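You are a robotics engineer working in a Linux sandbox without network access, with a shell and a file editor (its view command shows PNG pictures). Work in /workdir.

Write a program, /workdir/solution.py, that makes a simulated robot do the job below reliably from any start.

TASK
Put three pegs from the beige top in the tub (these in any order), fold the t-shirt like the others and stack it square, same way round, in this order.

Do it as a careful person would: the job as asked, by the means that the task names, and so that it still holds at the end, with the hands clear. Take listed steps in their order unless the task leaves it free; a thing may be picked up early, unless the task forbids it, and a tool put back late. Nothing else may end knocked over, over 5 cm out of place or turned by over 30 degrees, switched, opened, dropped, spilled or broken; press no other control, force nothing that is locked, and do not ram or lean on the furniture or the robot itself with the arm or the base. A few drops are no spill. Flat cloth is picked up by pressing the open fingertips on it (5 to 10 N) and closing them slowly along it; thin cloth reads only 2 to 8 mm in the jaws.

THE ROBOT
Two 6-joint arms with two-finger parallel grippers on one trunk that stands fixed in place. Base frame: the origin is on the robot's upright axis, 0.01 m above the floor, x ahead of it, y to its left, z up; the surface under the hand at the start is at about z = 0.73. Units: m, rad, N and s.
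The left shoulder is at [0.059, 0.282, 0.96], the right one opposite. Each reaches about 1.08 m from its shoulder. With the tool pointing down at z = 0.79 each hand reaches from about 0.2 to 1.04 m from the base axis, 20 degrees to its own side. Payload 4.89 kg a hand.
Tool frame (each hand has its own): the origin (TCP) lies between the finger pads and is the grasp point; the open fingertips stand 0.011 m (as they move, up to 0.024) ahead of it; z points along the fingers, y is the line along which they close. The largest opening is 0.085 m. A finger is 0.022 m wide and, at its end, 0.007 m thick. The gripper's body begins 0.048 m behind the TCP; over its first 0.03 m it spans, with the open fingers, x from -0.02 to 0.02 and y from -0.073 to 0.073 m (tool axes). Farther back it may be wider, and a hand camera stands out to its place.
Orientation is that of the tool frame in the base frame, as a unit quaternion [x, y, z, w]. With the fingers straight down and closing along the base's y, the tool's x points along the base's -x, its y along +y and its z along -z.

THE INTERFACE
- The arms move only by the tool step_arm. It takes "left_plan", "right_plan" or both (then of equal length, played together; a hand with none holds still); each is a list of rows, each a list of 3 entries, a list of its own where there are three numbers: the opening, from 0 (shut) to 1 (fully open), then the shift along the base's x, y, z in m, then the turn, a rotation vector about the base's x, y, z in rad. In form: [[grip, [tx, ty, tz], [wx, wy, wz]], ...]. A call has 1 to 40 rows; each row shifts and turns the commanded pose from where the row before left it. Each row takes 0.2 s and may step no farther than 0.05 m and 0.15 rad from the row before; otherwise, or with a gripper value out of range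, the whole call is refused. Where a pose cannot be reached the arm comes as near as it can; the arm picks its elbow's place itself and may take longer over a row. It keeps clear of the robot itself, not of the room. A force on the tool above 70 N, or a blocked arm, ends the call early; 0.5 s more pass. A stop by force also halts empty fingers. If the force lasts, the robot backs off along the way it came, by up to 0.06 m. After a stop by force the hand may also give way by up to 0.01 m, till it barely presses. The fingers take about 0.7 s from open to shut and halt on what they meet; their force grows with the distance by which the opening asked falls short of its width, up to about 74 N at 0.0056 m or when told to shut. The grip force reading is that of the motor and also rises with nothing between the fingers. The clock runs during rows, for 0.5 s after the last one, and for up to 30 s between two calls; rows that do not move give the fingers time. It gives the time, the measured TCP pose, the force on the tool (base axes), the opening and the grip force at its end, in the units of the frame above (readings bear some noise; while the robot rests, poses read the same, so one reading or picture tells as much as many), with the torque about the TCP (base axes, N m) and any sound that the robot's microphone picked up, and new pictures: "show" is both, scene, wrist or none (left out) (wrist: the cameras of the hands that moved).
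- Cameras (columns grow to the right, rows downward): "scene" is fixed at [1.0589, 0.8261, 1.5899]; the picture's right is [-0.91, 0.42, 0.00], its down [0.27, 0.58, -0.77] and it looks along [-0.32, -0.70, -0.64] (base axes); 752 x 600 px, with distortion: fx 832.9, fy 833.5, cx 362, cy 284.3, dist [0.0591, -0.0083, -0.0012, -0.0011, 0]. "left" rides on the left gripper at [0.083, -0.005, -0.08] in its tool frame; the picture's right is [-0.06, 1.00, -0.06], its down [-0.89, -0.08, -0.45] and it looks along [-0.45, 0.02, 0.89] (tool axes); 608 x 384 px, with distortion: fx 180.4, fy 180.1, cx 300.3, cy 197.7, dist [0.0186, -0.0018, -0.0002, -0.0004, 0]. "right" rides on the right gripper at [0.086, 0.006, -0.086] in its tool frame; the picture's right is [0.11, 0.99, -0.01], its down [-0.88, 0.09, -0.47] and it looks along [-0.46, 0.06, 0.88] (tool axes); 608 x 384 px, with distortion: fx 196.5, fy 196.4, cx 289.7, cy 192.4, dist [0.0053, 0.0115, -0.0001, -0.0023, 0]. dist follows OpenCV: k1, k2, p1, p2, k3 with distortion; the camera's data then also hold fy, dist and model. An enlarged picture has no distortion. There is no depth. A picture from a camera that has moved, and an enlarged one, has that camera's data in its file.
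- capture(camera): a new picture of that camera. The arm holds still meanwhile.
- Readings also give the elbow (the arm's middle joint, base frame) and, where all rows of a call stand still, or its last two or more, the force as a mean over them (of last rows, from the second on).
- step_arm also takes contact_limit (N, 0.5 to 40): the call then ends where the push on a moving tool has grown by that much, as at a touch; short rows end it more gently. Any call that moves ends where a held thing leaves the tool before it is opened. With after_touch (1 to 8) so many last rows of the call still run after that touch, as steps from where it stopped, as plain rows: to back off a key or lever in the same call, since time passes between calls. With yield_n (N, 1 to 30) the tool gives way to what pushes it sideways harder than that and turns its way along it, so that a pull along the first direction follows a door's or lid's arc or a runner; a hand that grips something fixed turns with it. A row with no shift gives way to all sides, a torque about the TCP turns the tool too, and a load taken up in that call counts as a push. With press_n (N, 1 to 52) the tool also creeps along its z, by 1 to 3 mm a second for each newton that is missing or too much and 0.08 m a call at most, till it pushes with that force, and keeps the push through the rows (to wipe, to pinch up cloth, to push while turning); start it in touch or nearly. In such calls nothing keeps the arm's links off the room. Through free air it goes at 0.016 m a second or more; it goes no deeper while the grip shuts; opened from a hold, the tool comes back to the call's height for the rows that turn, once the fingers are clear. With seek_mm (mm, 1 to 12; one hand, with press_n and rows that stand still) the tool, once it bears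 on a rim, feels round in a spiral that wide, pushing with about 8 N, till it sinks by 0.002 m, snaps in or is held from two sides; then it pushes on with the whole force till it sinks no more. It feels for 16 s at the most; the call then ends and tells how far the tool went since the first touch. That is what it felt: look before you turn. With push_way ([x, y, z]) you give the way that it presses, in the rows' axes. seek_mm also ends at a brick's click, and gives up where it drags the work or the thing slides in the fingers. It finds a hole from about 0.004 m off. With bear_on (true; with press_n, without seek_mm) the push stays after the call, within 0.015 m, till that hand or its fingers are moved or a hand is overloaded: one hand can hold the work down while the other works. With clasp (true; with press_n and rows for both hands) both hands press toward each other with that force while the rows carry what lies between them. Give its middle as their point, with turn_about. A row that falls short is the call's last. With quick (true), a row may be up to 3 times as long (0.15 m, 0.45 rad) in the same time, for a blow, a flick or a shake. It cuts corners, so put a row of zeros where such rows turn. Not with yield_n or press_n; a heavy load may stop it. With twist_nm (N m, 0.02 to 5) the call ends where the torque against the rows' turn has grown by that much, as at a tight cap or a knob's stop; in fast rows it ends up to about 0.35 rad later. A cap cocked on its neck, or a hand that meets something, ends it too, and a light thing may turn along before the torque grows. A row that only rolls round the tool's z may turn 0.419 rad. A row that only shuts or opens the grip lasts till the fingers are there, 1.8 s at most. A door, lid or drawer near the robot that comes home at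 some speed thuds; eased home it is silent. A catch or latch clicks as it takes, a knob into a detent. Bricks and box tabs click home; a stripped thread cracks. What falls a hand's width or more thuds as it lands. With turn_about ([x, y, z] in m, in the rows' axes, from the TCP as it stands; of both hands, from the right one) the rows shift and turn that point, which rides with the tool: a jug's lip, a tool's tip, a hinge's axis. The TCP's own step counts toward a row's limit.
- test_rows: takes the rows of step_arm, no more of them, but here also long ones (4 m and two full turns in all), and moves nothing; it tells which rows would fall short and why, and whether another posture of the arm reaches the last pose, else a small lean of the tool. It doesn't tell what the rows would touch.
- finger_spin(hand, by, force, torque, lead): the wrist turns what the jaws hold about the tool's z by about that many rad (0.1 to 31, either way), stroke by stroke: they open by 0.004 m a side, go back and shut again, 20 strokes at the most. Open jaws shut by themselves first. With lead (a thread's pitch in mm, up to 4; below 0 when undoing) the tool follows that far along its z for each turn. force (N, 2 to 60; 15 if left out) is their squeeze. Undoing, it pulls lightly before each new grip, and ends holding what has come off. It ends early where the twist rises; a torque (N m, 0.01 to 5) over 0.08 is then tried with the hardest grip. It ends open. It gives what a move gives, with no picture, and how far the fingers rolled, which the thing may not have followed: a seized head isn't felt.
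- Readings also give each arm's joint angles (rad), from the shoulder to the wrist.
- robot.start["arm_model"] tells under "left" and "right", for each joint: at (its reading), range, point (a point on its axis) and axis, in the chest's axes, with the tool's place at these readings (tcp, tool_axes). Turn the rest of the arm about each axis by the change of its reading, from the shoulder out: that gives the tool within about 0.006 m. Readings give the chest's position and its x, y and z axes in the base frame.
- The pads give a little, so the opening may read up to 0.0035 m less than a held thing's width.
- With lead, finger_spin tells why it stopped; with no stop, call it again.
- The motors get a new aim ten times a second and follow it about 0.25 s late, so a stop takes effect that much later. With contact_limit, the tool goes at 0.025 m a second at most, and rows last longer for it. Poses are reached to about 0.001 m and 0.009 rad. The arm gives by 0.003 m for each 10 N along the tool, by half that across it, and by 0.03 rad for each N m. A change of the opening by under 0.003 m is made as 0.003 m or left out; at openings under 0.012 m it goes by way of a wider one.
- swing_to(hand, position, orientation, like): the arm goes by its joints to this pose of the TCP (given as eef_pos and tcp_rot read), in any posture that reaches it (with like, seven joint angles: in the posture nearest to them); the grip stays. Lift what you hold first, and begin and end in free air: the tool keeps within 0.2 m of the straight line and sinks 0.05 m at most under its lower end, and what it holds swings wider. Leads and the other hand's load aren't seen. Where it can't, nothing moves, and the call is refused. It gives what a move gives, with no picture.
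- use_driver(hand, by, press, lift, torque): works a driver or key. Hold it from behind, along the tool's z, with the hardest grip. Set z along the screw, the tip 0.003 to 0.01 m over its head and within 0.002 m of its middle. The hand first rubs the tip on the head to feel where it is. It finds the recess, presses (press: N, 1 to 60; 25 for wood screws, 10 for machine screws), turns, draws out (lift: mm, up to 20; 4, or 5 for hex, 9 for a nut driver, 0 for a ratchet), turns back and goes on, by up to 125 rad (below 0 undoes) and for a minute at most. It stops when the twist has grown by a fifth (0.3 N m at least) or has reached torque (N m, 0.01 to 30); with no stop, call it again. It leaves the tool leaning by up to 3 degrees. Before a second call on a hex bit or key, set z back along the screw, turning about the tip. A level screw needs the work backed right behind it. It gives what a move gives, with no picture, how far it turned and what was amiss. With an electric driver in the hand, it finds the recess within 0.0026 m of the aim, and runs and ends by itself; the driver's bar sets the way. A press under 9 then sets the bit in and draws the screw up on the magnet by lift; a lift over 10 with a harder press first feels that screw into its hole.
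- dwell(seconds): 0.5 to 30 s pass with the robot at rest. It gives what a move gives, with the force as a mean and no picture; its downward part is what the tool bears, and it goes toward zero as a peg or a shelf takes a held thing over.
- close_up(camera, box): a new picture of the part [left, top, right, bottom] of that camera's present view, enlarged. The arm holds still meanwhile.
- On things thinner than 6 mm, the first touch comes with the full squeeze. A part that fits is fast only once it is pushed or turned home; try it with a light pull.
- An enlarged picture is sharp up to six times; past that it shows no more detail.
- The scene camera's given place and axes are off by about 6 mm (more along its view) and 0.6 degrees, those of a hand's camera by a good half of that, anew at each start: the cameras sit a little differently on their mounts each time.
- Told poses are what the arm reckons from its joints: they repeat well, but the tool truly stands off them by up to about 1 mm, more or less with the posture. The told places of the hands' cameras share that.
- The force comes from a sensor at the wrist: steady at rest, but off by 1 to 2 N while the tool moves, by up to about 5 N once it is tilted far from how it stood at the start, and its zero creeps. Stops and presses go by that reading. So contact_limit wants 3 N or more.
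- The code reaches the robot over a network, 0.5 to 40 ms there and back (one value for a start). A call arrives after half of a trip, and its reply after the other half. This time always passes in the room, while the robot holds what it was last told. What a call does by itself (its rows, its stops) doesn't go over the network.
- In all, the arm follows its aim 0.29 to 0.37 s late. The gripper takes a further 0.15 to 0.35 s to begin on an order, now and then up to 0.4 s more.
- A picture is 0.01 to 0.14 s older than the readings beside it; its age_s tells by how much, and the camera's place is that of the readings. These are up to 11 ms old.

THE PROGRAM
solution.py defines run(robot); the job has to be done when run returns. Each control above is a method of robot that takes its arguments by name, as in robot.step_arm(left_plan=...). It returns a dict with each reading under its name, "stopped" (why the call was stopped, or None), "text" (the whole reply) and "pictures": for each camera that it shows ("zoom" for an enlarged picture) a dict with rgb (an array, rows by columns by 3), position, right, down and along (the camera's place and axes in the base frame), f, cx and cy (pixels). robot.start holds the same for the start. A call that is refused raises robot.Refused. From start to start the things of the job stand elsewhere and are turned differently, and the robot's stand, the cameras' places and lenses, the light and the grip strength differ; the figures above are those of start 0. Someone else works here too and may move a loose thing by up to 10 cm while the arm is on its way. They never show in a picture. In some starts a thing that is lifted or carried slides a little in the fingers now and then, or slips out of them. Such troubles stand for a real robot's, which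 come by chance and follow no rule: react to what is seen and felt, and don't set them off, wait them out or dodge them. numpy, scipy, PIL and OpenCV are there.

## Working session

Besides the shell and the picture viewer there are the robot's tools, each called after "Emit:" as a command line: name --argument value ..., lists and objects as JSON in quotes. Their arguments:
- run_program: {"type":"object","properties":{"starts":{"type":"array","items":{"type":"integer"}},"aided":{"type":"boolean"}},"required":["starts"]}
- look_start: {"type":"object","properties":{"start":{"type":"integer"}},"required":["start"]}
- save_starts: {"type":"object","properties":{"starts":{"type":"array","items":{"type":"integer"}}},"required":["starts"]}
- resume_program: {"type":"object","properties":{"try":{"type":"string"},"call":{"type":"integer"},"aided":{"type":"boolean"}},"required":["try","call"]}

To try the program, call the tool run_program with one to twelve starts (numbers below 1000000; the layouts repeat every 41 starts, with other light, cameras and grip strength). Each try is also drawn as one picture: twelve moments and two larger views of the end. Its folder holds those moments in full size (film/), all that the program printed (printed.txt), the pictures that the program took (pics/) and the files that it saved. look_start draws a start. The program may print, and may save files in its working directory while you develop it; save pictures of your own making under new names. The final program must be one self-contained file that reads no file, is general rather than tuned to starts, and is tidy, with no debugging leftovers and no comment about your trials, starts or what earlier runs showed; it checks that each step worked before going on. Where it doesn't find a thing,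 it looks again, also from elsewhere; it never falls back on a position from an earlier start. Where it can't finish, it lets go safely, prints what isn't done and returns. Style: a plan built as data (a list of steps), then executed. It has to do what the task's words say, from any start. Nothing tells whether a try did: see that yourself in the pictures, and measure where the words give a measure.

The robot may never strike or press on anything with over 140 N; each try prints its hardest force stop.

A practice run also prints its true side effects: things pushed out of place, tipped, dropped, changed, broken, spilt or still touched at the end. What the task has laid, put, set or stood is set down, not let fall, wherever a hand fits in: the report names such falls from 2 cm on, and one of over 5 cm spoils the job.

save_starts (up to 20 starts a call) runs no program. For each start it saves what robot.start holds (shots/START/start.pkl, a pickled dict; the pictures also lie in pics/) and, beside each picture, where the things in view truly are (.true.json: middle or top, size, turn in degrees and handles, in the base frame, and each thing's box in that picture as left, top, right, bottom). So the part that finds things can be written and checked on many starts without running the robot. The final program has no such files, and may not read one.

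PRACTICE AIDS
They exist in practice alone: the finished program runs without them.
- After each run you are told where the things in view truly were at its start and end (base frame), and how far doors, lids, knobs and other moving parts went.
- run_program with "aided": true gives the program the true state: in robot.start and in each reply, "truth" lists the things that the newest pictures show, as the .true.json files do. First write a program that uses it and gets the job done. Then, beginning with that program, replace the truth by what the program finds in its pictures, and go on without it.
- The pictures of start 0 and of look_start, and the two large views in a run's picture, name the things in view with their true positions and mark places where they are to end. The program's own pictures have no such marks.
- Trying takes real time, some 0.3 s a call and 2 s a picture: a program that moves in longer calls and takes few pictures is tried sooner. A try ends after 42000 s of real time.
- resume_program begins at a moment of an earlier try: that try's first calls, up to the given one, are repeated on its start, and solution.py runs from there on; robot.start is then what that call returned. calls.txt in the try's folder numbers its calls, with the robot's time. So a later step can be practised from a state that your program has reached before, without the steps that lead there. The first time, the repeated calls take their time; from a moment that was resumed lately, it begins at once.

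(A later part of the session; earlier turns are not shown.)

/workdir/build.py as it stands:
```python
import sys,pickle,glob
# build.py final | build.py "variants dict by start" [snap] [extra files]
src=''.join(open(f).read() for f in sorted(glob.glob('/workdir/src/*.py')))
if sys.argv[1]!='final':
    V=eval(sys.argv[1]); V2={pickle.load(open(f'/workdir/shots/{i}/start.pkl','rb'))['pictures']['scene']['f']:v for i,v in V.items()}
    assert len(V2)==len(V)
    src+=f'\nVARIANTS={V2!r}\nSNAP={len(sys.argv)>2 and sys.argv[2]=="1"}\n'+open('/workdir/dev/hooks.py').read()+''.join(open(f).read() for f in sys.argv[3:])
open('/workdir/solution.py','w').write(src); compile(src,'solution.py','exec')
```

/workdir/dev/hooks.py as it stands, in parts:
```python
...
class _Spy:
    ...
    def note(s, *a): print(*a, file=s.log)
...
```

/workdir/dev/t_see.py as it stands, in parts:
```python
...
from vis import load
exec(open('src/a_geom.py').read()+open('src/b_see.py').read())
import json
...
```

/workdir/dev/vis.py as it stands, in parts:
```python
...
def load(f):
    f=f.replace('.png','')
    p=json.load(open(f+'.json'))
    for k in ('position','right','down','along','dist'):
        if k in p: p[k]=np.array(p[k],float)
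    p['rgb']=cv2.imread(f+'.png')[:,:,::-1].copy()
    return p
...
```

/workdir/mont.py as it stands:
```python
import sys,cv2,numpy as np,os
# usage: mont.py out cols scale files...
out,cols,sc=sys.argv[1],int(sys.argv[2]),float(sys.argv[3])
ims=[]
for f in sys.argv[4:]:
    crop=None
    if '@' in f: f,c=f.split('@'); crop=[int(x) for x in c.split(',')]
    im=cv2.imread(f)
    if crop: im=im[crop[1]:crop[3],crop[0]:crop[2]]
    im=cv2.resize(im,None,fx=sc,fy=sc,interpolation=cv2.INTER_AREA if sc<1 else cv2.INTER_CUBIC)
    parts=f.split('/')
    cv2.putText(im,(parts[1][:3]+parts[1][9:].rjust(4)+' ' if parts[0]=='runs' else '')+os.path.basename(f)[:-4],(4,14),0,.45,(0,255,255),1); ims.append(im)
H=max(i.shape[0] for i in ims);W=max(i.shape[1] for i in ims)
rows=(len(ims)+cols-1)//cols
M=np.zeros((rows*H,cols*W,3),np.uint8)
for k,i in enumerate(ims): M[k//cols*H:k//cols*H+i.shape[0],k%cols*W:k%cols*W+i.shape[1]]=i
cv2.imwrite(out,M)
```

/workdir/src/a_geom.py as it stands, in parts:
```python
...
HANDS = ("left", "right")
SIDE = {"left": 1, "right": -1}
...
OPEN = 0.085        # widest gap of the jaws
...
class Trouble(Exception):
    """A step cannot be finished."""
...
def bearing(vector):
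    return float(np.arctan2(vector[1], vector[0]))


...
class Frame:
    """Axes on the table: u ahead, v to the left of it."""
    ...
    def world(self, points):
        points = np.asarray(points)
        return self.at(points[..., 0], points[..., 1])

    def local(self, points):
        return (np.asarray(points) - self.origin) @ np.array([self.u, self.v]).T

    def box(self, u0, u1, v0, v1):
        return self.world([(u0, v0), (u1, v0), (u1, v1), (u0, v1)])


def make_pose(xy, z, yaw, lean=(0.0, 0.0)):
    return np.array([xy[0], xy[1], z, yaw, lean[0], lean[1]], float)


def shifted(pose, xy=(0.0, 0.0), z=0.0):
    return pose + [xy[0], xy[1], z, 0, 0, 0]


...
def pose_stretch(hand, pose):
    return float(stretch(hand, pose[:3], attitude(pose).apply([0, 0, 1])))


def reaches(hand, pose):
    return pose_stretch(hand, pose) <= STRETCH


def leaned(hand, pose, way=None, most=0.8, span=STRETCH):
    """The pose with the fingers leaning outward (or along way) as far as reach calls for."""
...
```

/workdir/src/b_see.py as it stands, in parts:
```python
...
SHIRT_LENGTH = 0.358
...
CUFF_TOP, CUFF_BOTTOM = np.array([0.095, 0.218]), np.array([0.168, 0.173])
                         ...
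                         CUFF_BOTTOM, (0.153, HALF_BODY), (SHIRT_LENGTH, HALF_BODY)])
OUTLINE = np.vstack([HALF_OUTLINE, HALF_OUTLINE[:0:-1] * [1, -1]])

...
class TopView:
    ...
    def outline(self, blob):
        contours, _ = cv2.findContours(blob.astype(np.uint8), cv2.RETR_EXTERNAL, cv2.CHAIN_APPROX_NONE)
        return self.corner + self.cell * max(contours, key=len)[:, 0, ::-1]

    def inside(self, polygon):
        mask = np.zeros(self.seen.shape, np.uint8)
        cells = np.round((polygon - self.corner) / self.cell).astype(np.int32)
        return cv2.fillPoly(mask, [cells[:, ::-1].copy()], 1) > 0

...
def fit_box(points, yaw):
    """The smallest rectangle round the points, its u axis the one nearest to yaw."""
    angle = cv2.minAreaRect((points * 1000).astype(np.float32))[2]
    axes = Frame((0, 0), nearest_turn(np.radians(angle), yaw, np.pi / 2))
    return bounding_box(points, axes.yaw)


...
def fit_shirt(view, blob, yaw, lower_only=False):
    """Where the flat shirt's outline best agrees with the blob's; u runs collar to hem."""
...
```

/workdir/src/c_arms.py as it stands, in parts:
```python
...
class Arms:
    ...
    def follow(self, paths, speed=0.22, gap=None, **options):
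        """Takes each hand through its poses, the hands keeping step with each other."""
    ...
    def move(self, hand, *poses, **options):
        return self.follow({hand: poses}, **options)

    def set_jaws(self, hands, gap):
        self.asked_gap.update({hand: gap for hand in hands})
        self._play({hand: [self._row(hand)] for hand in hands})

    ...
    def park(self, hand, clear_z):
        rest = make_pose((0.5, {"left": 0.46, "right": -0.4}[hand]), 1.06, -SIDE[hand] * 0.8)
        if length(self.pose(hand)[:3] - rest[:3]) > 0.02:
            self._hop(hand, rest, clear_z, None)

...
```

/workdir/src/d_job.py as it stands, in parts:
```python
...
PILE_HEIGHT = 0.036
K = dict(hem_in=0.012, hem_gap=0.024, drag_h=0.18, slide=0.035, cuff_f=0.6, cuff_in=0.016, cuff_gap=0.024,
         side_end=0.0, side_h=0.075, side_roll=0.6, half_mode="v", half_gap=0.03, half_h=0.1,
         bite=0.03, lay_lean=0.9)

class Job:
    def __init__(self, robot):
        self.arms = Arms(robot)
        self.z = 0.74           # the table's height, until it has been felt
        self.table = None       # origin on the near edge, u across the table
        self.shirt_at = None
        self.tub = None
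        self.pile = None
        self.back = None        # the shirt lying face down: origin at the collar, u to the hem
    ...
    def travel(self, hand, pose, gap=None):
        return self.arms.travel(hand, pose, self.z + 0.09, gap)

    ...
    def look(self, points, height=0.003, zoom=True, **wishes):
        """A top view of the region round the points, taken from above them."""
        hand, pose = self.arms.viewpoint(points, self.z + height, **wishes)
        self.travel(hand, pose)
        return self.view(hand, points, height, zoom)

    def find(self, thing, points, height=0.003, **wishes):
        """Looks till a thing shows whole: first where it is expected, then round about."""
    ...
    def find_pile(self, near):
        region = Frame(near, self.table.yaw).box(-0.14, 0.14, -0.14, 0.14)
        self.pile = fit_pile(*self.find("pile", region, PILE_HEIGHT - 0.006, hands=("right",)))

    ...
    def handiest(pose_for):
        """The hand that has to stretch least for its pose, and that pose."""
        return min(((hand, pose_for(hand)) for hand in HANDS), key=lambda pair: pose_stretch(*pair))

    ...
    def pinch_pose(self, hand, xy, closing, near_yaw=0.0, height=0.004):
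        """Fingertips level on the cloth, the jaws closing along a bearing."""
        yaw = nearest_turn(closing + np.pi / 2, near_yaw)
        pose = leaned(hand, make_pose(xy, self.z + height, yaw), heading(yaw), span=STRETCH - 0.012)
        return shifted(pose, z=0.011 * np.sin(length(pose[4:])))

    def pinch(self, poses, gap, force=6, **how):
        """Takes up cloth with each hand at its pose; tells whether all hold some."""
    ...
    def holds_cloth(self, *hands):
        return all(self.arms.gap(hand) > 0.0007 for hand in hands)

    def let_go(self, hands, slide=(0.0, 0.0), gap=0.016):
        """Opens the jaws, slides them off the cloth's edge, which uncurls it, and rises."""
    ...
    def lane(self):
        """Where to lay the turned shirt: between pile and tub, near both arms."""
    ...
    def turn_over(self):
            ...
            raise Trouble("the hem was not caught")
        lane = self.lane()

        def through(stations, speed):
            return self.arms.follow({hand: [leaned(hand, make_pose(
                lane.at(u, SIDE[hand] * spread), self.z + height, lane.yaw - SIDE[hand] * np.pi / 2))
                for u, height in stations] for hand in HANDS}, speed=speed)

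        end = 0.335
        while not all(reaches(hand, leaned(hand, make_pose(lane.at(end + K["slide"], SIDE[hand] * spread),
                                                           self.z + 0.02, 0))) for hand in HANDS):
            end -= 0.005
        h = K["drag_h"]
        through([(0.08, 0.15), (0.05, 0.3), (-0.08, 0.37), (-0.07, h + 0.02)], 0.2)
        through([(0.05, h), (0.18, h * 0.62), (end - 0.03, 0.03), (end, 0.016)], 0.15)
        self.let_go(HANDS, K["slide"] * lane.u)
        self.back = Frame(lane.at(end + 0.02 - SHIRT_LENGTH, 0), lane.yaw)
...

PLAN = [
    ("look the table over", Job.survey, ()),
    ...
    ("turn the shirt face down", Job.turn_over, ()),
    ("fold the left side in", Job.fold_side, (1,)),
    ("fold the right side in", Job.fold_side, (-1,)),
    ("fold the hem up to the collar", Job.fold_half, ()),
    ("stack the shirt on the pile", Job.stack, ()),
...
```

View /workdir/pics/m0.png

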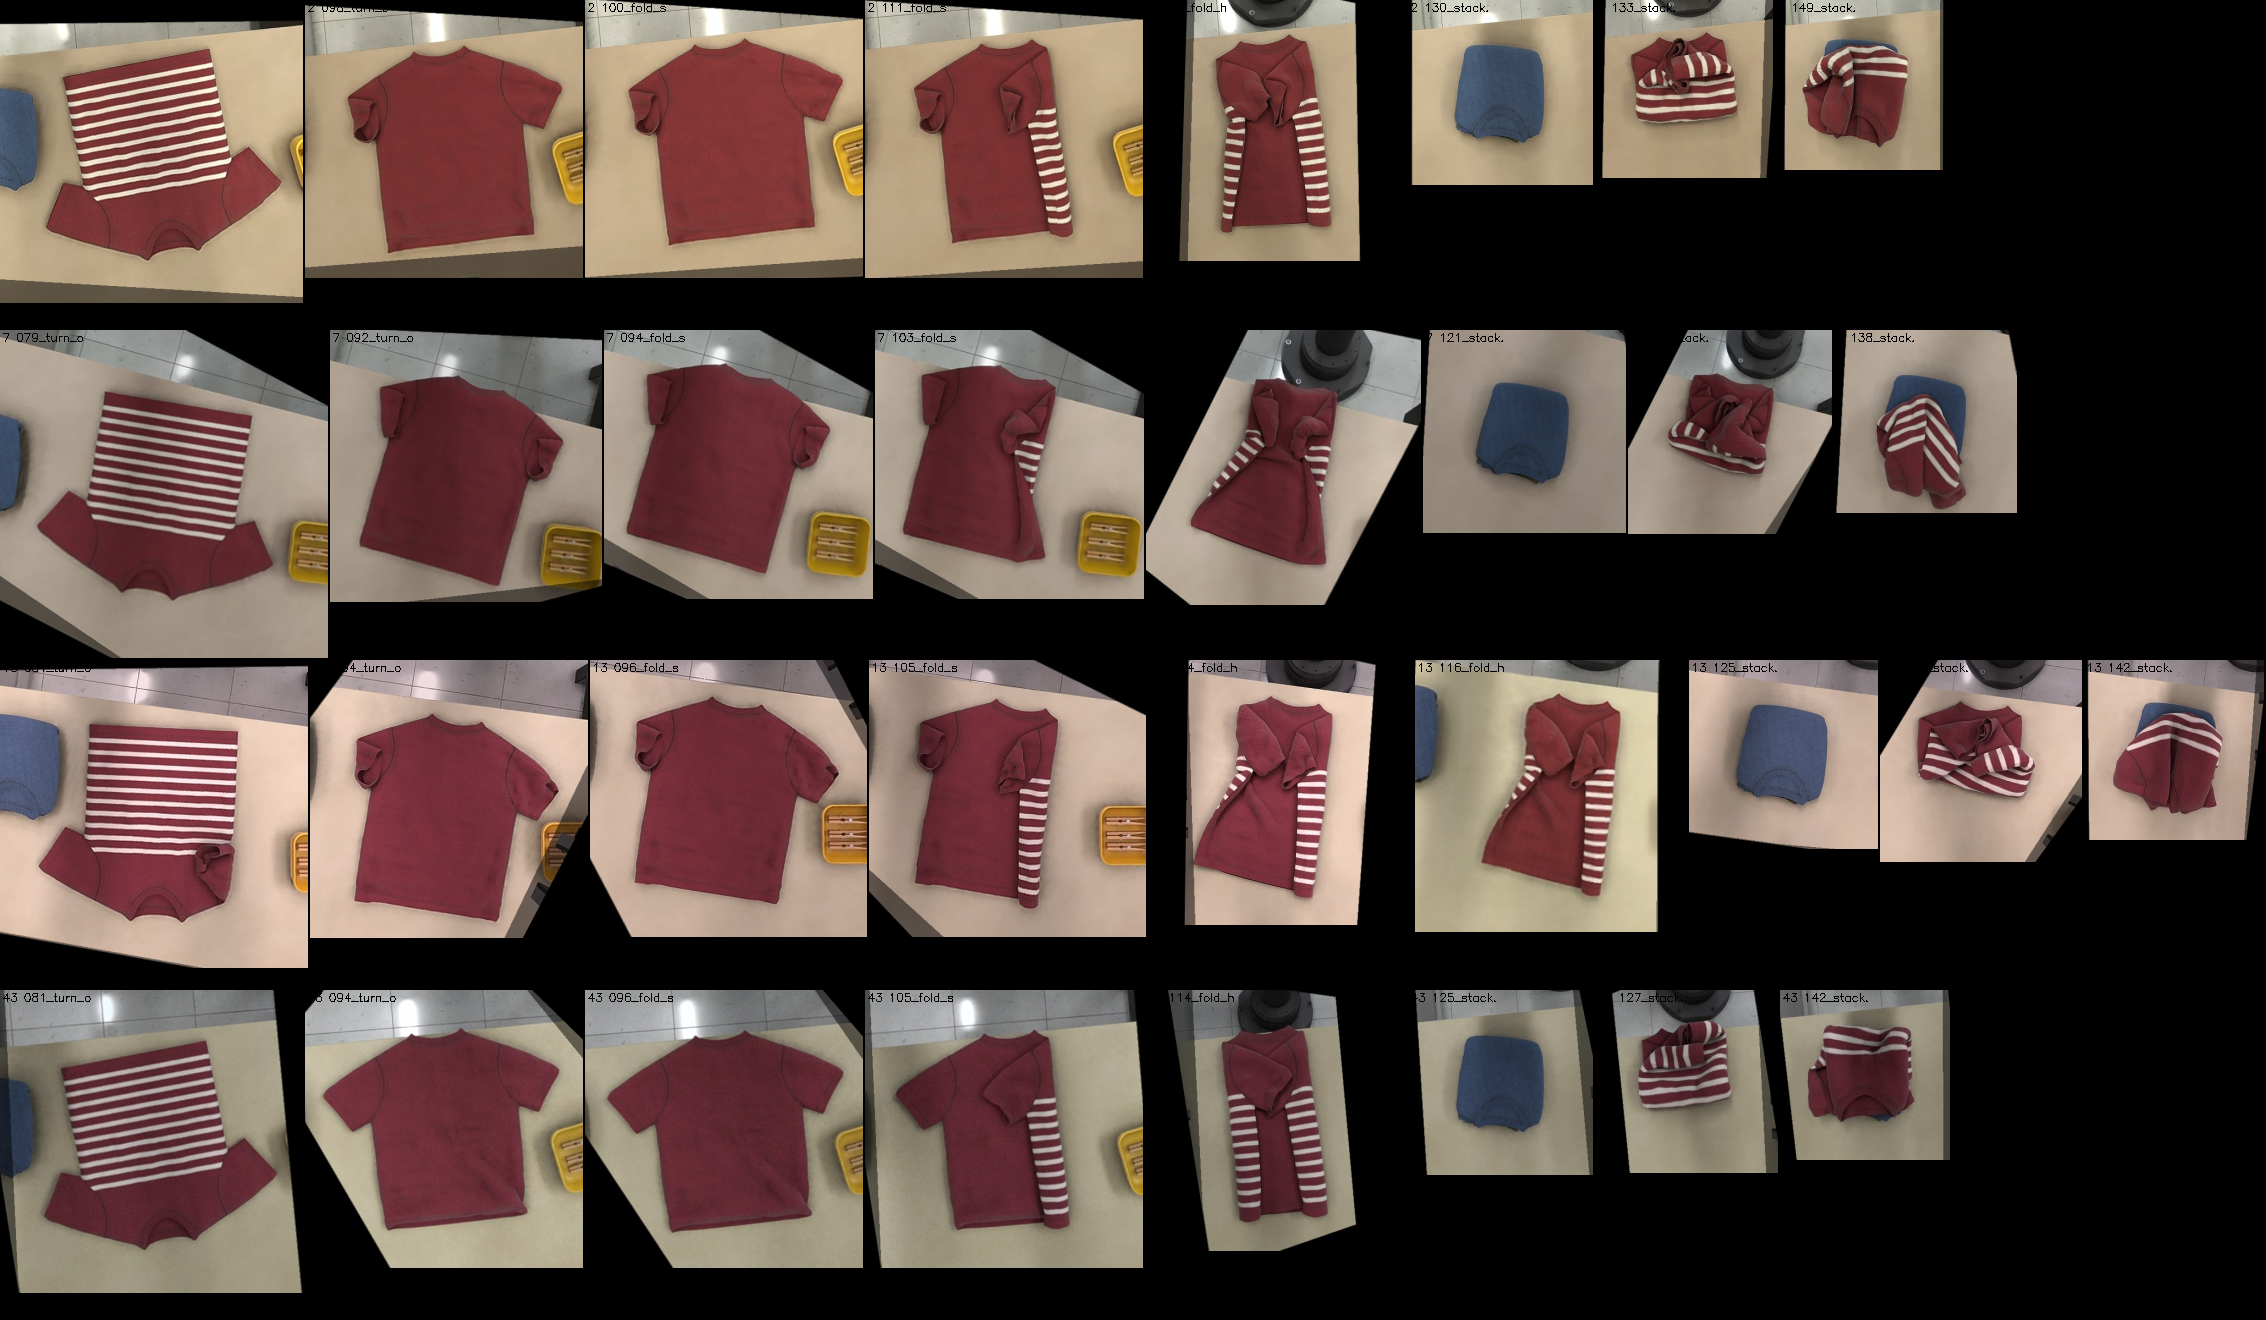

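View /workdir/start0/pics/000_scene.png

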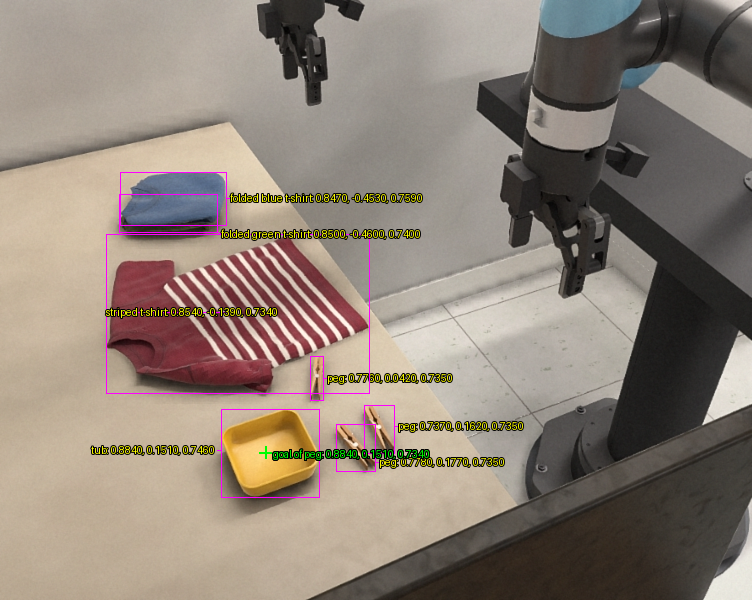

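```bash
cd /workdir && python3 -c "
import pickle
for f in ['runs/006_start43/v142_stack.pkl','runs/006_start43/v127_stack.pkl','runs/006_start43/v114_fold_half.pkl','runs/006_start13/v094_turn_over.pkl']:
    d=pickle.load(open(f,'rb'))
    t=d['truth']
    t=t['things'] if isinstance(t,dict) else t
    print(f)
    for x in t:
        if 'shirt' in x['name']: print('  ',x)
"; rm -f pics/m0.png; python3 mont.py pics/m0.png 4 0.6 runs/006_start43/s{087,089,120,130,132,134,136,138}_*.jpg
```

```text
runs/006_start43/v142_stack.pkl
   {'name': 'shirt tub', 'top': [0.849, 0.237, 0.744], 'size': [0.095, 0.095], 'yaw': -73.0}
   {'name': 'striped t-shirt', 'centre': [0.79, -0.349, 0.796], 'corners': [[0.727, -0.279, 0.806], [0.725, -0.422, 0.8], [0.867, -0.453, 0.785], [0.853, -0.259, 0.781]], 'top_z': 0.835, 'own_corners': [[0.871, -0.281, 0.789], [0.87, -0.447, 0.778], [0.775, -0.307, 0.789], [0.786, -0.395, 0.789]], 'lies_open': 0.3, 'neck': [0.878, -0.347, 0.798]}
   {'name': 'folded blue t-shirt', 'centre': [0.807, -0.353, 0.769], 'corners': [[0.722, -0.289, 0.771], [0.713, -0.4, 0.772], [0.866, -0.437, 0.778], [0.902, -0.3, 0.76]], 'top_z': 0.779}
   {'name': 'folded green t-shirt', 'centre': [0.813, -0.359, 0.749], 'corners': [[0.734, -0.294, 0.753], [0.72, -0.4, 0.753], [0.893, -0.421, 0.754], [0.906, -0.312, 0.756]], 'top_z': 0.759}
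runs/006_start43/v127_stack.pkl
   {'name': 'shirt tub', 'top': [0.849, 0.237, 0.744], 'size': [0.095, 0.095], 'yaw': -73.0}
   {'name': 'striped t-shirt', 'centre': [0.711, -0.026, 0.756], 'corners': [[0.76, 0.045, 0.772], [0.637, 0.04, 0.743], [0.651, -0.105, 0.745], [0.779, -0.101, 0.757]], 'top_z': 0.803, 'own_corners': [[0.666, -0.024, 0.78], [0.677, 0.002, 0.792], [0.711, 0.01, 0.754], [0.727, -0.074, 0.748]], 'lies_open': 0.24, 'neck': [0.638, -0.029, 0.742]}
   {'name': 'folded blue t-shirt', 'centre': [0.807, -0.353, 0.769], 'corners': [[0.722, -0.29, 0.771], [0.713, -0.4, 0.76], [0.864, -0.437, 0.76], [0.901, -0.3, 0.761]], 'top_z': 0.779}
runs/006_start43/v114_fold_half.pkl
   {'name': 'shirt tub', 'top': [0.849, 0.237, 0.744], 'size': [0.095, 0.095], 'yaw': -73.0}
   {'name': 'striped t-shirt', 'centre': [0.799, -0.018, 0.747], 'corners': [[0.97, 0.081, 0.752], [0.636, 0.037, 0.746], [0.657, -0.111, 0.745], [0.985, -0.078, 0.746]], 'top_z': 0.767, 'own_corners': [[0.969, 0.036, 0.761], [0.98, -0.042, 0.753], [0.718, 0.009, 0.767], [0.734, -0.073, 0.753]], 'lies_open': 0.57, 'neck': [0.64, -0.033, 0.742]}
   {'name': 'folded blue t-shirt', 'centre': [0.807, -0.353, 0.769], 'corners': [[0.722, -0.29, 0.771], [0.713, -0.4, 0.76], [0.864, -0.437, 0.76], [0.901, -0.3, 0.761]], 'top_z': 0.779}
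   {'name': 'folded green t-shirt', 'centre': [0.813, -0.359, 0.75], 'corners': [[0.734, -0.294, 0.754], [0.721, -0.4, 0.753], [0.892, -0.421, 0.755], [0.906, -0.312, 0.756]], 'top_z': 0.759}
runs/006_start13/v094_turn_over.pkl
   {'name': 'shirt tub', 'top': [0.875, 0.042, 0.741], 'size': [0.086, 0.086], 'yaw': -90.0}
   {'name': 'striped t-shirt', 'centre': [0.809, -0.183, 0.741], 'corners': [[1.005, -0.088, 0.749], [0.755, 0.018, 0.739], [0.674, -0.331, 0.742], [0.967, -0.338, 0.75]], 'top_z': 0.77, 'own_corners': [[1.005, -0.088, 0.749], [0.967, -0.338, 0.75], [0.696, -0.307, 0.761], [0.758, 0.015, 0.752]], 'lies_open': 1.0, 'neck': [0.652, -0.159, 0.739]}
```

View /workdir/pics/m0.png

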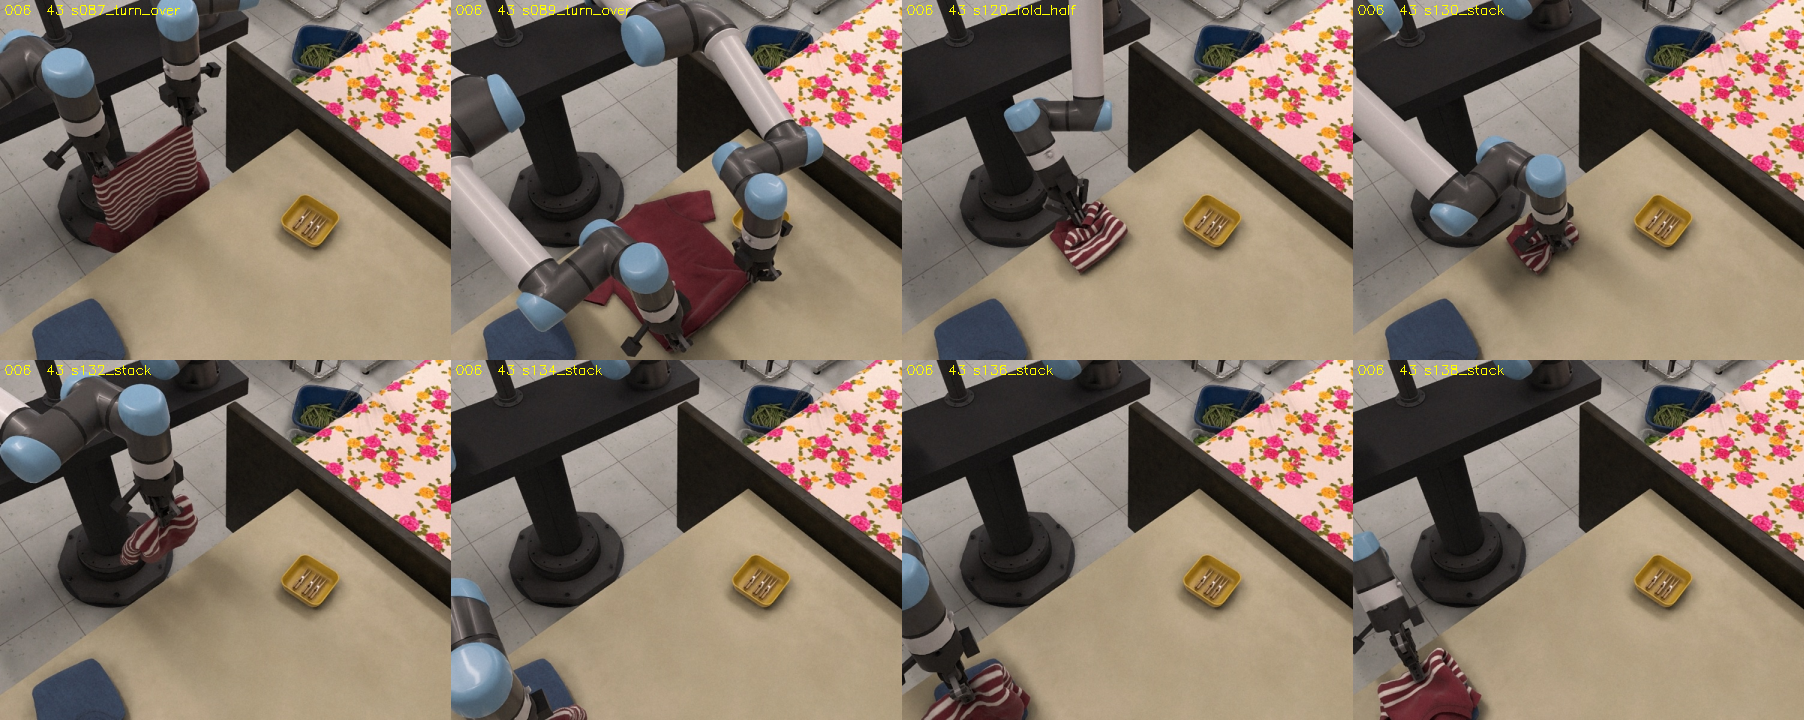

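```bash
cd /workdir && python3 - <<'EOF'
s=open('src/d_job.py').read()
a=s.index('K = dict('); b=s.index('class Job')
s=s[:a]+'''K = dict(hem_in=0.012, hem_gap=0.024, drag_h=0.2, drag_v=0.15, slide=0.035, cuff_f=0.6, cuff_in=0.016, cuff_gap=0.024,
         side_end=-0.006, side_du=-0.006, side_h=0.075, side_roll=0.6, sweep_gap=0.035, sweep_h=0.006,
         half_hands=1, half_gap=0.03, half_in=0.012, half_h=0.15, pull=True, over=0.012, land_lean=0.3, hang=0.045,
         grasp_lean=1.45, lay_lean=1.2)


'''+s[b:]
a=s.index('        end = 0.335'); b=s.index('PLAN = [')
s=s[:a]+'''        end = 0.35
        while not all(reaches(hand, leaned(hand, make_pose(lane.at(end + K["slide"], SIDE[hand] * spread),
                                                           self.z + 0.02, 0))) for hand in HANDS):
            end -= 0.005
        h = K["drag_h"]
        through([(0.08, 0.15), (0.05, 0.3), (-0.08, 0.37), (-0.07, h + 0.02)], 0.2)
        through([(0.05, h), (0.18, h * 0.62), (end - 0.03, 0.03), (end, 0.016)], K["drag_v"])
        self.let_go(HANDS, K["slide"] * lane.u)
        self.back = Frame(lane.at(end + 0.02 - SHIRT_LENGTH, 0), lane.yaw)

    def look_at_back(self):
        return self.find("shirt", self.back.world(OUTLINE * [1.15, 1.1] - [0.03, 0]))

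    def spread_sleeves(self):
        for attempt in range(3):
            view, blob = self.look_at_back()
            back = self.back = fit_shirt(view, blob, self.back.yaw, lower_only=True)
            cover = {side: blob[view.inside(back.world(CUFF * [1, side]))].mean() for side in (1, -1)}
            note("cover", cover)
            crumpled = [side for side in cover if cover[side] < 0.75]
            if not crumpled or attempt == 2:
                break
            for side in crumpled:
                self.sweep(back.at(0.105, side * 0.1), back.at(0.115, side * 0.225))
        self.seen = view, blob

    def sweep(self, start, end):
        """Combs the cloth with the fingertips just clear of its flat layers."""
        hand, _ = self.handiest(lambda hand: make_pose((start + end) / 2, self.z, 0))
        closing = bearing(end - start) + (np.pi / 2 if K["sweep_gap"] else 0)
        first, last = (self.pinch_pose(hand, xy, closing, -SIDE[hand] * 0.8, K["sweep_h"]) for xy in (start, end))
        self.travel(hand, first, gap=K["sweep_gap"])
        self.arms.move(hand, last, leaned(hand, shifted(last, z=0.05)), speed=0.1)

    def fold_side(self, side):
        back = self.back
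        cuff = CUFF_TOP + K["cuff_f"] * (CUFF_BOTTOM - CUFF_TOP)
        view, blob = self.seen
        edge = back.local(view.outline(blob)) * [1, side]
        out = edge[np.abs(edge[:, 0] - cuff[0]) < 0.003, 1].max() - K["cuff_in"]
        end = 0.156 - out + 0.025 + K["side_end"]
        inward = -side * back.v

        def landing(hand):
            return make_pose(back.at(cuff[0] + K["side_du"], side * end), self.z + 0.02, back.yaw, -K["side_roll"] * inward)

        hand = min(HANDS, key=lambda hand: max(pose_stretch(hand, landing(hand)), pose_stretch(
            hand, make_pose(back.at(cuff[0], side * out), self.z, 0))))
        start = self.pinch_pose(hand, back.at(cuff[0], side * out), back.yaw + np.pi / 2)
        if not self.pinch({hand: start}, K["cuff_gap"]):
            raise Trouble("the sleeve was not caught")
        self.arc(hand, start, landing(hand), K["side_h"])
        self.let_go([hand], K["slide"] * inward)

    def arc(self, hand, start, end, height, speed=0.14):
        angles = np.linspace(0, np.pi, 9)[1:]
        return self.arms.move(hand, *[leaned(hand, shifted(start + (end - start) * (1 - np.cos(a)) / 2,
                                                           z=height * np.sin(a))) for a in angles], speed=speed)

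    def fold_half(self):
        view, blob = self.find("shirt", self.back.box(-0.03, 0.39, -0.12, 0.12), 0.008, above=self.back.at(0.12, 0))
        strip = fit_box(view.outline(blob), self.back.yaw)
        back = Frame(strip.frame.at(-strip.length / 2, 0), strip.frame.yaw)
        edge = back.local(view.outline(blob))
        note("strip", strip[1:], [np.round([f(edge[np.abs(edge[:, 0] - u) < 0.005, 1]) for f in (np.min, np.max)], 3) for u in (0.05, 0.18, 0.33)])
        middle = back.local(self.back.origin)[1]
        if K["half_hands"] == 1:
            offsets = {self.handiest(lambda hand: make_pose(back.at(0.2, 0), self.z, 0))[0]: 0.0}
        else:
            offsets = {hand: SIDE[hand] * 0.058 for hand in HANDS}
            for hand in HANDS:
                self.arms.park(hand, self.z + 0.09)
        inset = -self.table.local(back.origin)[0]
        first = np.mean([edge[np.abs(edge[:, 1] - middle - v) < 0.008, 0].min() for v in offsets.values()])
        grip = max(first + K["half_in"], inset + 0.002)

        def at(hand, u, height, lean=0.0, shift=0.0):
            v = offsets[hand]
            pose = make_pose(back.at(u, shift + v), self.z + height, back.yaw - SIDE[hand] * np.pi / 2,
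                             lean * back.u - 0.08 * np.sign(v) * back.v)
            return leaned(hand, pose, back.u)

        if not self.pinch({hand: at(hand, grip, 0.006, shift=middle) for hand in offsets}, K["half_gap"], settle=6):
            raise Trouble("the collar was not caught")
        if K["pull"]:
            hem = inset + 0.165 - K["hang"]
            stations = [(grip - 0.01, 0.04), (hem - 0.285 + grip - 0.025, 0.12)]
        else:
            hem = inset + 0.26
            stations = [(grip - 0.005, 0.02), (grip + hem - strip.length, 0.03), (hem - 0.29, 0.11)]
        h = K["half_h"]
        stations += [(hem - 0.2, h), (hem - 0.13, h, -0.3 * K["land_lean"]), (hem - 0.06, 0.75 * h, -0.7 * K["land_lean"]),
                     (hem + K["over"] - grip - 0.005, 0.06, -K["land_lean"]), (hem + K["over"] - grip, 0.03, -K["land_lean"])]
        for part in (stations[:-4], stations[-4:]):
            self.arms.follow({hand: [at(hand, *station) for station in part] for hand in offsets}, speed=0.14)
        self.let_go(list(offsets), K["slide"] * back.u, gap=max(0.016, K["half_gap"] * 0.6))
        self.back = Frame(back.at(hem - 0.165, 0), back.yaw)

    def look_at_packet(self):
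        view, blob = self.find("shirt", self.back.box(-0.04, 0.22, -0.12, 0.12), 0.02, hands=("right",), lowest=0.28)
        packet = fit_box(view.outline(blob), self.back.yaw)
        self.back = Frame(packet.frame.at(-packet.length / 2, 0), packet.frame.yaw)
        note("packet", packet[1:], self.table.local(self.back.origin))
        return packet

    def stack(self):
        packet = self.look_at_packet()
        hand = "right"
        short = self.table.local(self.back.origin)[0] + K["hang"]
        if short > 0.015:
            press = make_pose(self.back.at(0.07, 0), self.z + 0.045, self.back.yaw)
            self.travel(hand, press, gap=0.07)
            self.arms.move(hand, shifted(press, z=-0.045), speed=0.025, contact_limit=3)
            low = self.arms.pose(hand)
            self.arms.move(hand, shifted(low, -short * self.back.u), shifted(low, -short * self.back.u, 0.06), speed=0.06)
            self.back = Frame(self.back.at(-short, 0), self.back.yaw)
            packet = self.look_at_packet()
        self.find_pile(self.pile.frame.origin)
        pile, back = self.pile.frame, self.back
        bite = min(-self.table.local(back.origin)[0] - 0.003, 0.05)
        grasp = make_pose(back.at(bite, 0), self.z + 0.014, back.yaw - np.pi / 2, K["grasp_lean"] * back.u)
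        self.travel(hand, shifted(grasp, -(bite + 0.02) * back.u), gap=OPEN)
        self.arms.move(hand, grasp, speed=0.06)
        self.arms.set_jaws([hand], 0)
        if not self.holds_cloth(hand):
            raise Trouble("the folded shirt was not caught")
        top = self.z + PILE_HEIGHT
        end = bite - packet.length / 2

        def at(u, height, lean):
            return make_pose(pile.at(u, 0), top + height, pile.yaw - np.pi / 2, lean * pile.u)

        self.arms.move(hand, shifted(grasp, 0.03 * back.u, 0.06), shifted(grasp, 0.06 * back.u, 0.16), speed=0.12)
        self.arms.move(hand, at(end + 0.06, 0.14, K["grasp_lean"]), speed=0.14)
        self.arms.move(hand, at(end + 0.04, 0.06, K["grasp_lean"]), at(end + 0.015, 0.03, K["lay_lean"]), at(end, 0.022, K["lay_lean"]), speed=0.08)
        self.arms.move(hand, at(end, 0.03, K["lay_lean"]), speed=0.008, gap=0.05)
        self.arms.move(hand, at(end - bite - 0.02, 0.033, K["lay_lean"]), at(end - bite - 0.03, 0.1, K["lay_lean"]), speed=0.08)
        self.arms.travel(hand, at(end - bite - 0.03, 0.15, 0.6), top + 0.1)
        self.look(pile.box(-0.13, 0.13, -0.12, 0.12), 0.05, hands=(hand,), lowest=0.3)


'''+s[b:]
s=s.replace('''    ("fold the left side in"''','''    ("spread its sleeves", Job.spread_sleeves, ()),
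    ("fold the left side in"''').replace("fold the hem up to the collar","fold the collar over to the hem")
open('src/d_job.py','w').write(s)
s=open('src/b_see.py').read()
s=s.replace('''OUTLINE = np.vstack([HALF''','''CUFF = np.array([CUFF_TOP, CUFF_BOTTOM, CUFF_BOTTOM - (0.011, 0.027), CUFF_TOP - (0.015, 0.027)])
OUTLINE = np.vstack([HALF''')
open('src/b_see.py','w').write(s)
EOF
python3 build.py "{2:dict(),43:dict(half_hands=2,half_gap=.04,half_in=.016,drag_h=.26),84:dict(pull=False,sweep_gap=0),7:dict(half_gap=.06,half_in=.026,drag_h=.26,sweep_gap=0),12:dict(half_hands=2,pull=False,drag_v=.24),13:dict(half_hands=2,drag_v=.24,drag_h=.26),19:dict(half_h=.12,drag_v=.08),0:dict(half_hands=2,half_h=.12,half_gap=.05,half_in=.021,sweep_h=.008)}" 1
```

```text
(no output)
```

Emit:
run_program --starts '[2,43,84,7,12,13,19,0]' --aided true

```text
start 2: the program ran to its end; ended at 247 s after 147 calls; force stops 0; side effects: shirt on the floor; picture: runs/007_start2/film.png
truly, at the start (base frame, m): peg middle [0.736, 0.295, 0.745], turned -74.0 degrees; shirt tub top [0.849, 0.237, 0.744], turned -73.0 degrees; peg middle [0.755, 0.113, 0.745], turned -112.0 degrees; peg middle [0.692, 0.267, 0.745], turned -59.0 degrees; striped t-shirt middle [0.856, -0.065, 0.742], its own corners (two of the hem, then the upper outer ends) [[0.652, 0.033, 0.742], [0.703, -0.231, 0.745], [0.982, -0.253, 0.743], [0.902, 0.157, 0.743]], the middle of its top edge [1.014, -0.034, 0.742], 100% lying open; folded blue t-shirt middle [0.807, -0.353, 0.769]; tub middle [0.849, 0.237, 0.756], turned -73.0 degrees; folded green t-shirt middle [0.813, -0.359, 0.75]
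truly, at the end (base frame, m): peg middle [0.872, 0.244, 0.749], turned -73.0 degrees; shirt tub top [0.849, 0.237, 0.744], turned -73.0 degrees; peg middle [0.853, 0.238, 0.749], turned -72.0 degrees; peg middle [0.83, 0.23, 0.749], turned -73.0 degrees; striped t-shirt middle [0.624, -0.037, 0.019], its own corners (two of the hem, then the upper outer ends) [[0.639, -0.041, 0.001], [0.684, -0.06, 0.002], [0.677, -0.159, 0.004], [0.68, 0.091, 0.002]], the middle of its top edge [0.533, -0.034, 0.005], 37% lying open; folded blue t-shirt middle [0.807, -0.353, 0.769]
Stopped: the shirt cannot be seen. Not done: stack the shirt on the pile.

start 43: the program ran to its end; ended at 137 s after 88 calls; force stops 0; side effects: shirt is still touched; picture: runs/007_start43/film.png
truly, at the start (base frame, m): peg middle [0.736, 0.295, 0.745], turned -74.0 degrees; shirt tub top [0.849, 0.237, 0.744], turned -73.0 degrees; peg middle [0.755, 0.113, 0.745], turned -112.0 degrees; peg middle [0.692, 0.267, 0.745], turned -59.0 degrees; striped t-shirt middle [0.856, -0.065, 0.742], its own corners (two of the hem, then the upper outer ends) [[0.652, 0.033, 0.742], [0.703, -0.231, 0.745], [0.982, -0.253, 0.743], [0.902, 0.157, 0.743]], the middle of its top edge [1.014, -0.034, 0.742], 100% lying open; tub middle [0.849, 0.237, 0.756], turned -73.0 degrees
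truly, at the end (base frame, m): peg middle [0.874, 0.245, 0.749], turned -73.0 degrees; shirt tub top [0.849, 0.237, 0.744], turned -73.0 degrees; peg middle [0.852, 0.24, 0.749], turned -73.0 degrees; peg middle [0.829, 0.234, 0.749], turned -72.0 degrees; striped t-shirt middle [0.53, 0.42, 0.851], its own corners (two of the hem, then the upper outer ends) [[0.485, 0.471, 1.056], [0.444, 0.503, 0.857], [0.543, 0.346, 0.676], [0.538, 0.427, 0.799]], the middle of its top edge [0.536, 0.421, 0.724], 17% lying open; folded blue t-shirt middle [0.807, -0.353, 0.769]
Stopped: the hem was not caught. Not done: turn the shirt face down; spread its sleeves; fold the left side in; fold the right side in; fold the collar over to the hem; stack the shirt on the pile.

start 84: the program ran to its end; ended at 275 s after 154 calls; force stops 0; side effects: none; picture: runs/007_start84/film.png
truly, at the start (base frame, m): peg middle [0.736, 0.294, 0.745], turned -74.0 degrees; shirt tub top [0.849, 0.237, 0.744], turned -73.0 degrees; peg middle [0.755, 0.113, 0.745], turned -112.0 degrees; peg middle [0.692, 0.266, 0.745], turned -59.0 degrees; striped t-shirt middle [0.856, -0.065, 0.742], its own corners (two of the hem, then the upper outer ends) [[0.652, 0.033, 0.742], [0.703, -0.231, 0.745], [0.982, -0.253, 0.743], [0.902, 0.157, 0.743]], the middle of its top edge [1.014, -0.034, 0.742], 100% lying open; folded blue t-shirt middle [0.807, -0.353, 0.769]; folded green t-shirt middle [0.813, -0.359, 0.75]
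truly, at the end (base frame, m): peg middle [0.873, 0.242, 0.749], turned -73.0 degrees; shirt tub top [0.849, 0.237, 0.744], turned -73.0 degrees; peg middle [0.855, 0.238, 0.749], turned -73.0 degrees; peg middle [0.831, 0.232, 0.749], turned -73.0 degrees; striped t-shirt middle [0.781, -0.345, 0.797], its own corners (two of the hem, then the upper outer ends) [[0.822, -0.238, 0.741], [0.763, -0.312, 0.776], [0.8, -0.347, 0.805], [0.784, -0.385, 0.806]], the middle of its top edge [0.857, -0.354, 0.79], 26% lying open; folded blue t-shirt middle [0.806, -0.353, 0.768]

start 7: the program ran to its end; ended at 237 s after 140 calls; force stops 0; side effects: shirt on the floor; picture: runs/007_start7/film.png
truly, at the start (base frame, m): peg middle [0.665, -0.095, 0.738], turned -92.0 degrees; shirt tub top [0.874, -0.064, 0.738], turned -97.0 degrees; peg middle [0.731, -0.144, 0.738], turned -146.0 degrees; peg middle [0.774, -0.004, 0.738], turned -115.0 degrees; striped t-shirt middle [0.79, -0.341, 0.736], its own corners (two of the hem, then the upper outer ends) [[0.632, -0.178, 0.736], [0.588, -0.444, 0.738], [0.842, -0.562, 0.737], [0.911, -0.149, 0.737]], the middle of its top edge [0.949, -0.368, 0.735], 100% lying open; folded blue t-shirt middle [0.71, -0.661, 0.763]; folded green t-shirt middle [0.715, -0.668, 0.743]
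truly, at the end (base frame, m): peg middle [0.901, -0.064, 0.742], turned -97.0 degrees; shirt tub top [0.874, -0.064, 0.738], turned -97.0 degrees; peg middle [0.879, -0.061, 0.742], turned -97.0 degrees; peg middle [0.852, -0.059, 0.742], turned -97.0 degrees; striped t-shirt middle [0.6, -0.158, 0.015], its own corners (two of the hem, then the upper outer ends) [[0.664, -0.261, -0.005], [0.68, -0.091, -0.005], [0.576, -0.188, -0.005], [0.523, -0.083, -0.005]], the middle of its top edge [0.565, -0.132, 0.013], 23% lying open
Stopped: the shirt cannot be seen. Not done: stack the shirt on the pile.

start 12: the program ran to its end; ended at 267 s after 131 calls; force stops 0; side effects: shirt is still touched; picture: runs/007_start12/film.png
truly, at the start (base frame, m): peg middle [0.766, 0.044, 0.743], turned -117.0 degrees; shirt tub top [0.885, 0.097, 0.742], turned -99.0 degrees; peg middle [0.7, 0.09, 0.743], turned -59.0 degrees; peg middle [0.784, 0.133, 0.743], turned -73.0 degrees; striped t-shirt middle [0.836, -0.2, 0.74], its own corners (two of the hem, then the upper outer ends) [[0.653, -0.065, 0.74], [0.654, -0.335, 0.743], [0.924, -0.409, 0.741], [0.923, 0.009, 0.741]], the middle of its top edge [0.997, -0.2, 0.74], 100% lying open; folded blue t-shirt middle [0.813, -0.547, 0.767]; folded green t-shirt middle [0.819, -0.552, 0.747]; tub middle [0.885, 0.097, 0.753], turned -99.0 degrees
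truly, at the end (base frame, m): peg middle [0.913, 0.094, 0.747], turned -99.0 degrees; shirt tub top [0.886, 0.097, 0.742], turned -99.0 degrees; peg middle [0.89, 0.097, 0.747], turned -99.0 degrees; peg middle [0.865, 0.101, 0.747], turned -99.0 degrees; striped t-shirt middle [0.498, 0.391, 0.891], its own corners (two of the hem, then the upper outer ends) [[0.467, 0.325, 0.779], [0.497, 0.34, 0.705], [0.425, 0.339, 0.826], [0.511, 0.398, 0.951]], the middle of its top edge [0.474, 0.421, 1.022], 18% lying open
Stopped: the collar was not caught. Not done: fold the collar over to the hem; stack the shirt on the pile.

start 13: the program ran to its end; ended at 261 s after 136 calls; force stops 0; side effects: none; picture: runs/007_start13/film.png
truly, at the start (base frame, m): peg middle [0.743, 0.136, 0.742], turned -85.0 degrees; shirt tub top [0.875, 0.042, 0.741], turned -90.0 degrees; peg middle [0.761, -0.017, 0.742], turned -129.0 degrees; peg middle [0.786, 0.084, 0.742], turned -75.0 degrees; striped t-shirt middle [0.818, -0.247, 0.741], its own corners (two of the hem, then the upper outer ends) [[0.645, -0.099, 0.739], [0.632, -0.368, 0.741], [0.899, -0.454, 0.74], [0.893, -0.163, 0.758]], the middle of its top edge [0.978, -0.248, 0.739], 98% lying open; folded blue t-shirt middle [0.707, -0.494, 0.767]
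truly, at the end (base frame, m): peg middle [0.938, 0.071, 0.746], turned -136.0 degrees; shirt tub top [0.918, 0.087, 0.741], turned -136.0 degrees; peg middle [0.921, 0.084, 0.746], turned -136.0 degrees; peg middle [0.903, 0.103, 0.746], turned -135.0 degrees; striped t-shirt middle [0.771, 0.036, 0.746], its own corners (two of the hem, then the upper outer ends) [[0.968, -0.001, 0.748], [0.853, -0.131, 0.748], [0.656, 0.046, 0.762], [0.777, 0.124, 0.762]], the middle of its top edge [0.65, 0.132, 0.739], 62% lying open; folded blue t-shirt middle [0.707, -0.494, 0.767]
Stopped: the collar was not caught. Not done: fold the collar over to the hem; stack the shirt on the pile.

start 19: the program ran to its end; ended at 241 s after 134 calls; force stops 0; side effects: shirt on the floor; picture: runs/007_start19/film.png
truly, at the start (base frame, m): peg middle [0.704, 0.102, 0.739], turned -94.0 degrees; shirt tub top [0.892, 0.085, 0.737], turned -111.0 degrees; peg middle [0.755, 0.018, 0.739], turned -101.0 degrees; peg middle [0.783, 0.165, 0.739], turned -97.0 degrees; striped t-shirt middle [0.838, -0.217, 0.736], its own corners (two of the hem, then the upper outer ends) [[0.658, -0.079, 0.736], [0.653, -0.348, 0.738], [0.922, -0.427, 0.737], [0.929, -0.009, 0.737]], the middle of its top edge [0.998, -0.219, 0.735], 100% lying open; tub middle [0.892, 0.085, 0.748], turned -111.0 degrees
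truly, at the end (base frame, m): peg middle [0.917, 0.065, 0.742], turned -126.0 degrees; shirt tub top [0.907, 0.091, 0.737], turned -126.0 degrees; peg middle [0.903, 0.079, 0.742], turned -126.0 degrees; peg middle [0.883, 0.094, 0.742], turned -126.0 degrees; striped t-shirt middle [0.612, -0.112, 0.018], its own corners (two of the hem, then the upper outer ends) [[0.682, -0.117, 0.0], [0.663, -0.14, -0.001], [0.702, -0.212, 0.007], [0.679, 0.007, -0.005]], the middle of its top edge [0.576, -0.074, 0.053], 31% lying open
Stopped: the shirt cannot be seen. Not done: stack the shirt on the pile.

start 0: the program ran to its end; ended at 136 s after 96 calls; force stops 0; side effects: shirt is still touched; picture: runs/007_start0/film.png
truly, at the start (base frame, m): peg middle [0.776, 0.042, 0.735], turned -116.0 degrees; shirt tub top [0.884, 0.151, 0.734], turned -90.0 degrees; peg middle [0.737, 0.162, 0.735], turned -94.0 degrees; peg middle [0.778, 0.177, 0.735], turned -81.0 degrees; striped t-shirt middle [0.854, -0.139, 0.734], its own corners (two of the hem, then the upper outer ends) [[0.663, -0.027, 0.732], [0.698, -0.294, 0.734], [0.979, -0.327, 0.733], [0.835, -0.015, 0.744]], the middle of its top edge [1.008, -0.107, 0.732], 96% lying open; folded blue t-shirt middle [0.847, -0.453, 0.759]; folded green t-shirt middle [0.85, -0.46, 0.74]; tub middle [0.884, 0.151, 0.746], turned -90.0 degrees
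truly, at the end (base frame, m): peg middle [0.909, 0.151, 0.739], turned -90.0 degrees; shirt tub top [0.886, 0.151, 0.734], turned -90.0 degrees; peg middle [0.886, 0.152, 0.739], turned -90.0 degrees; peg middle [0.835, 0.163, 0.766], turned -91.0 degrees; striped t-shirt middle [0.498, -0.39, 0.85], its own corners (two of the hem, then the upper outer ends) [[0.473, -0.287, 0.876], [0.484, -0.413, 1.054], [0.424, -0.381, 0.795], [0.463, -0.365, 0.68]], the middle of its top edge [0.529, -0.417, 0.718], 15% lying open; tub middle [0.886, 0.151, 0.746], turned -90.0 degrees
Stopped: the hem was not caught. Not done: turn the shirt face down; spread its sleeves; fold the left side in; fold the right side in; fold the collar over to the hem; stack the shirt on the pile.
```

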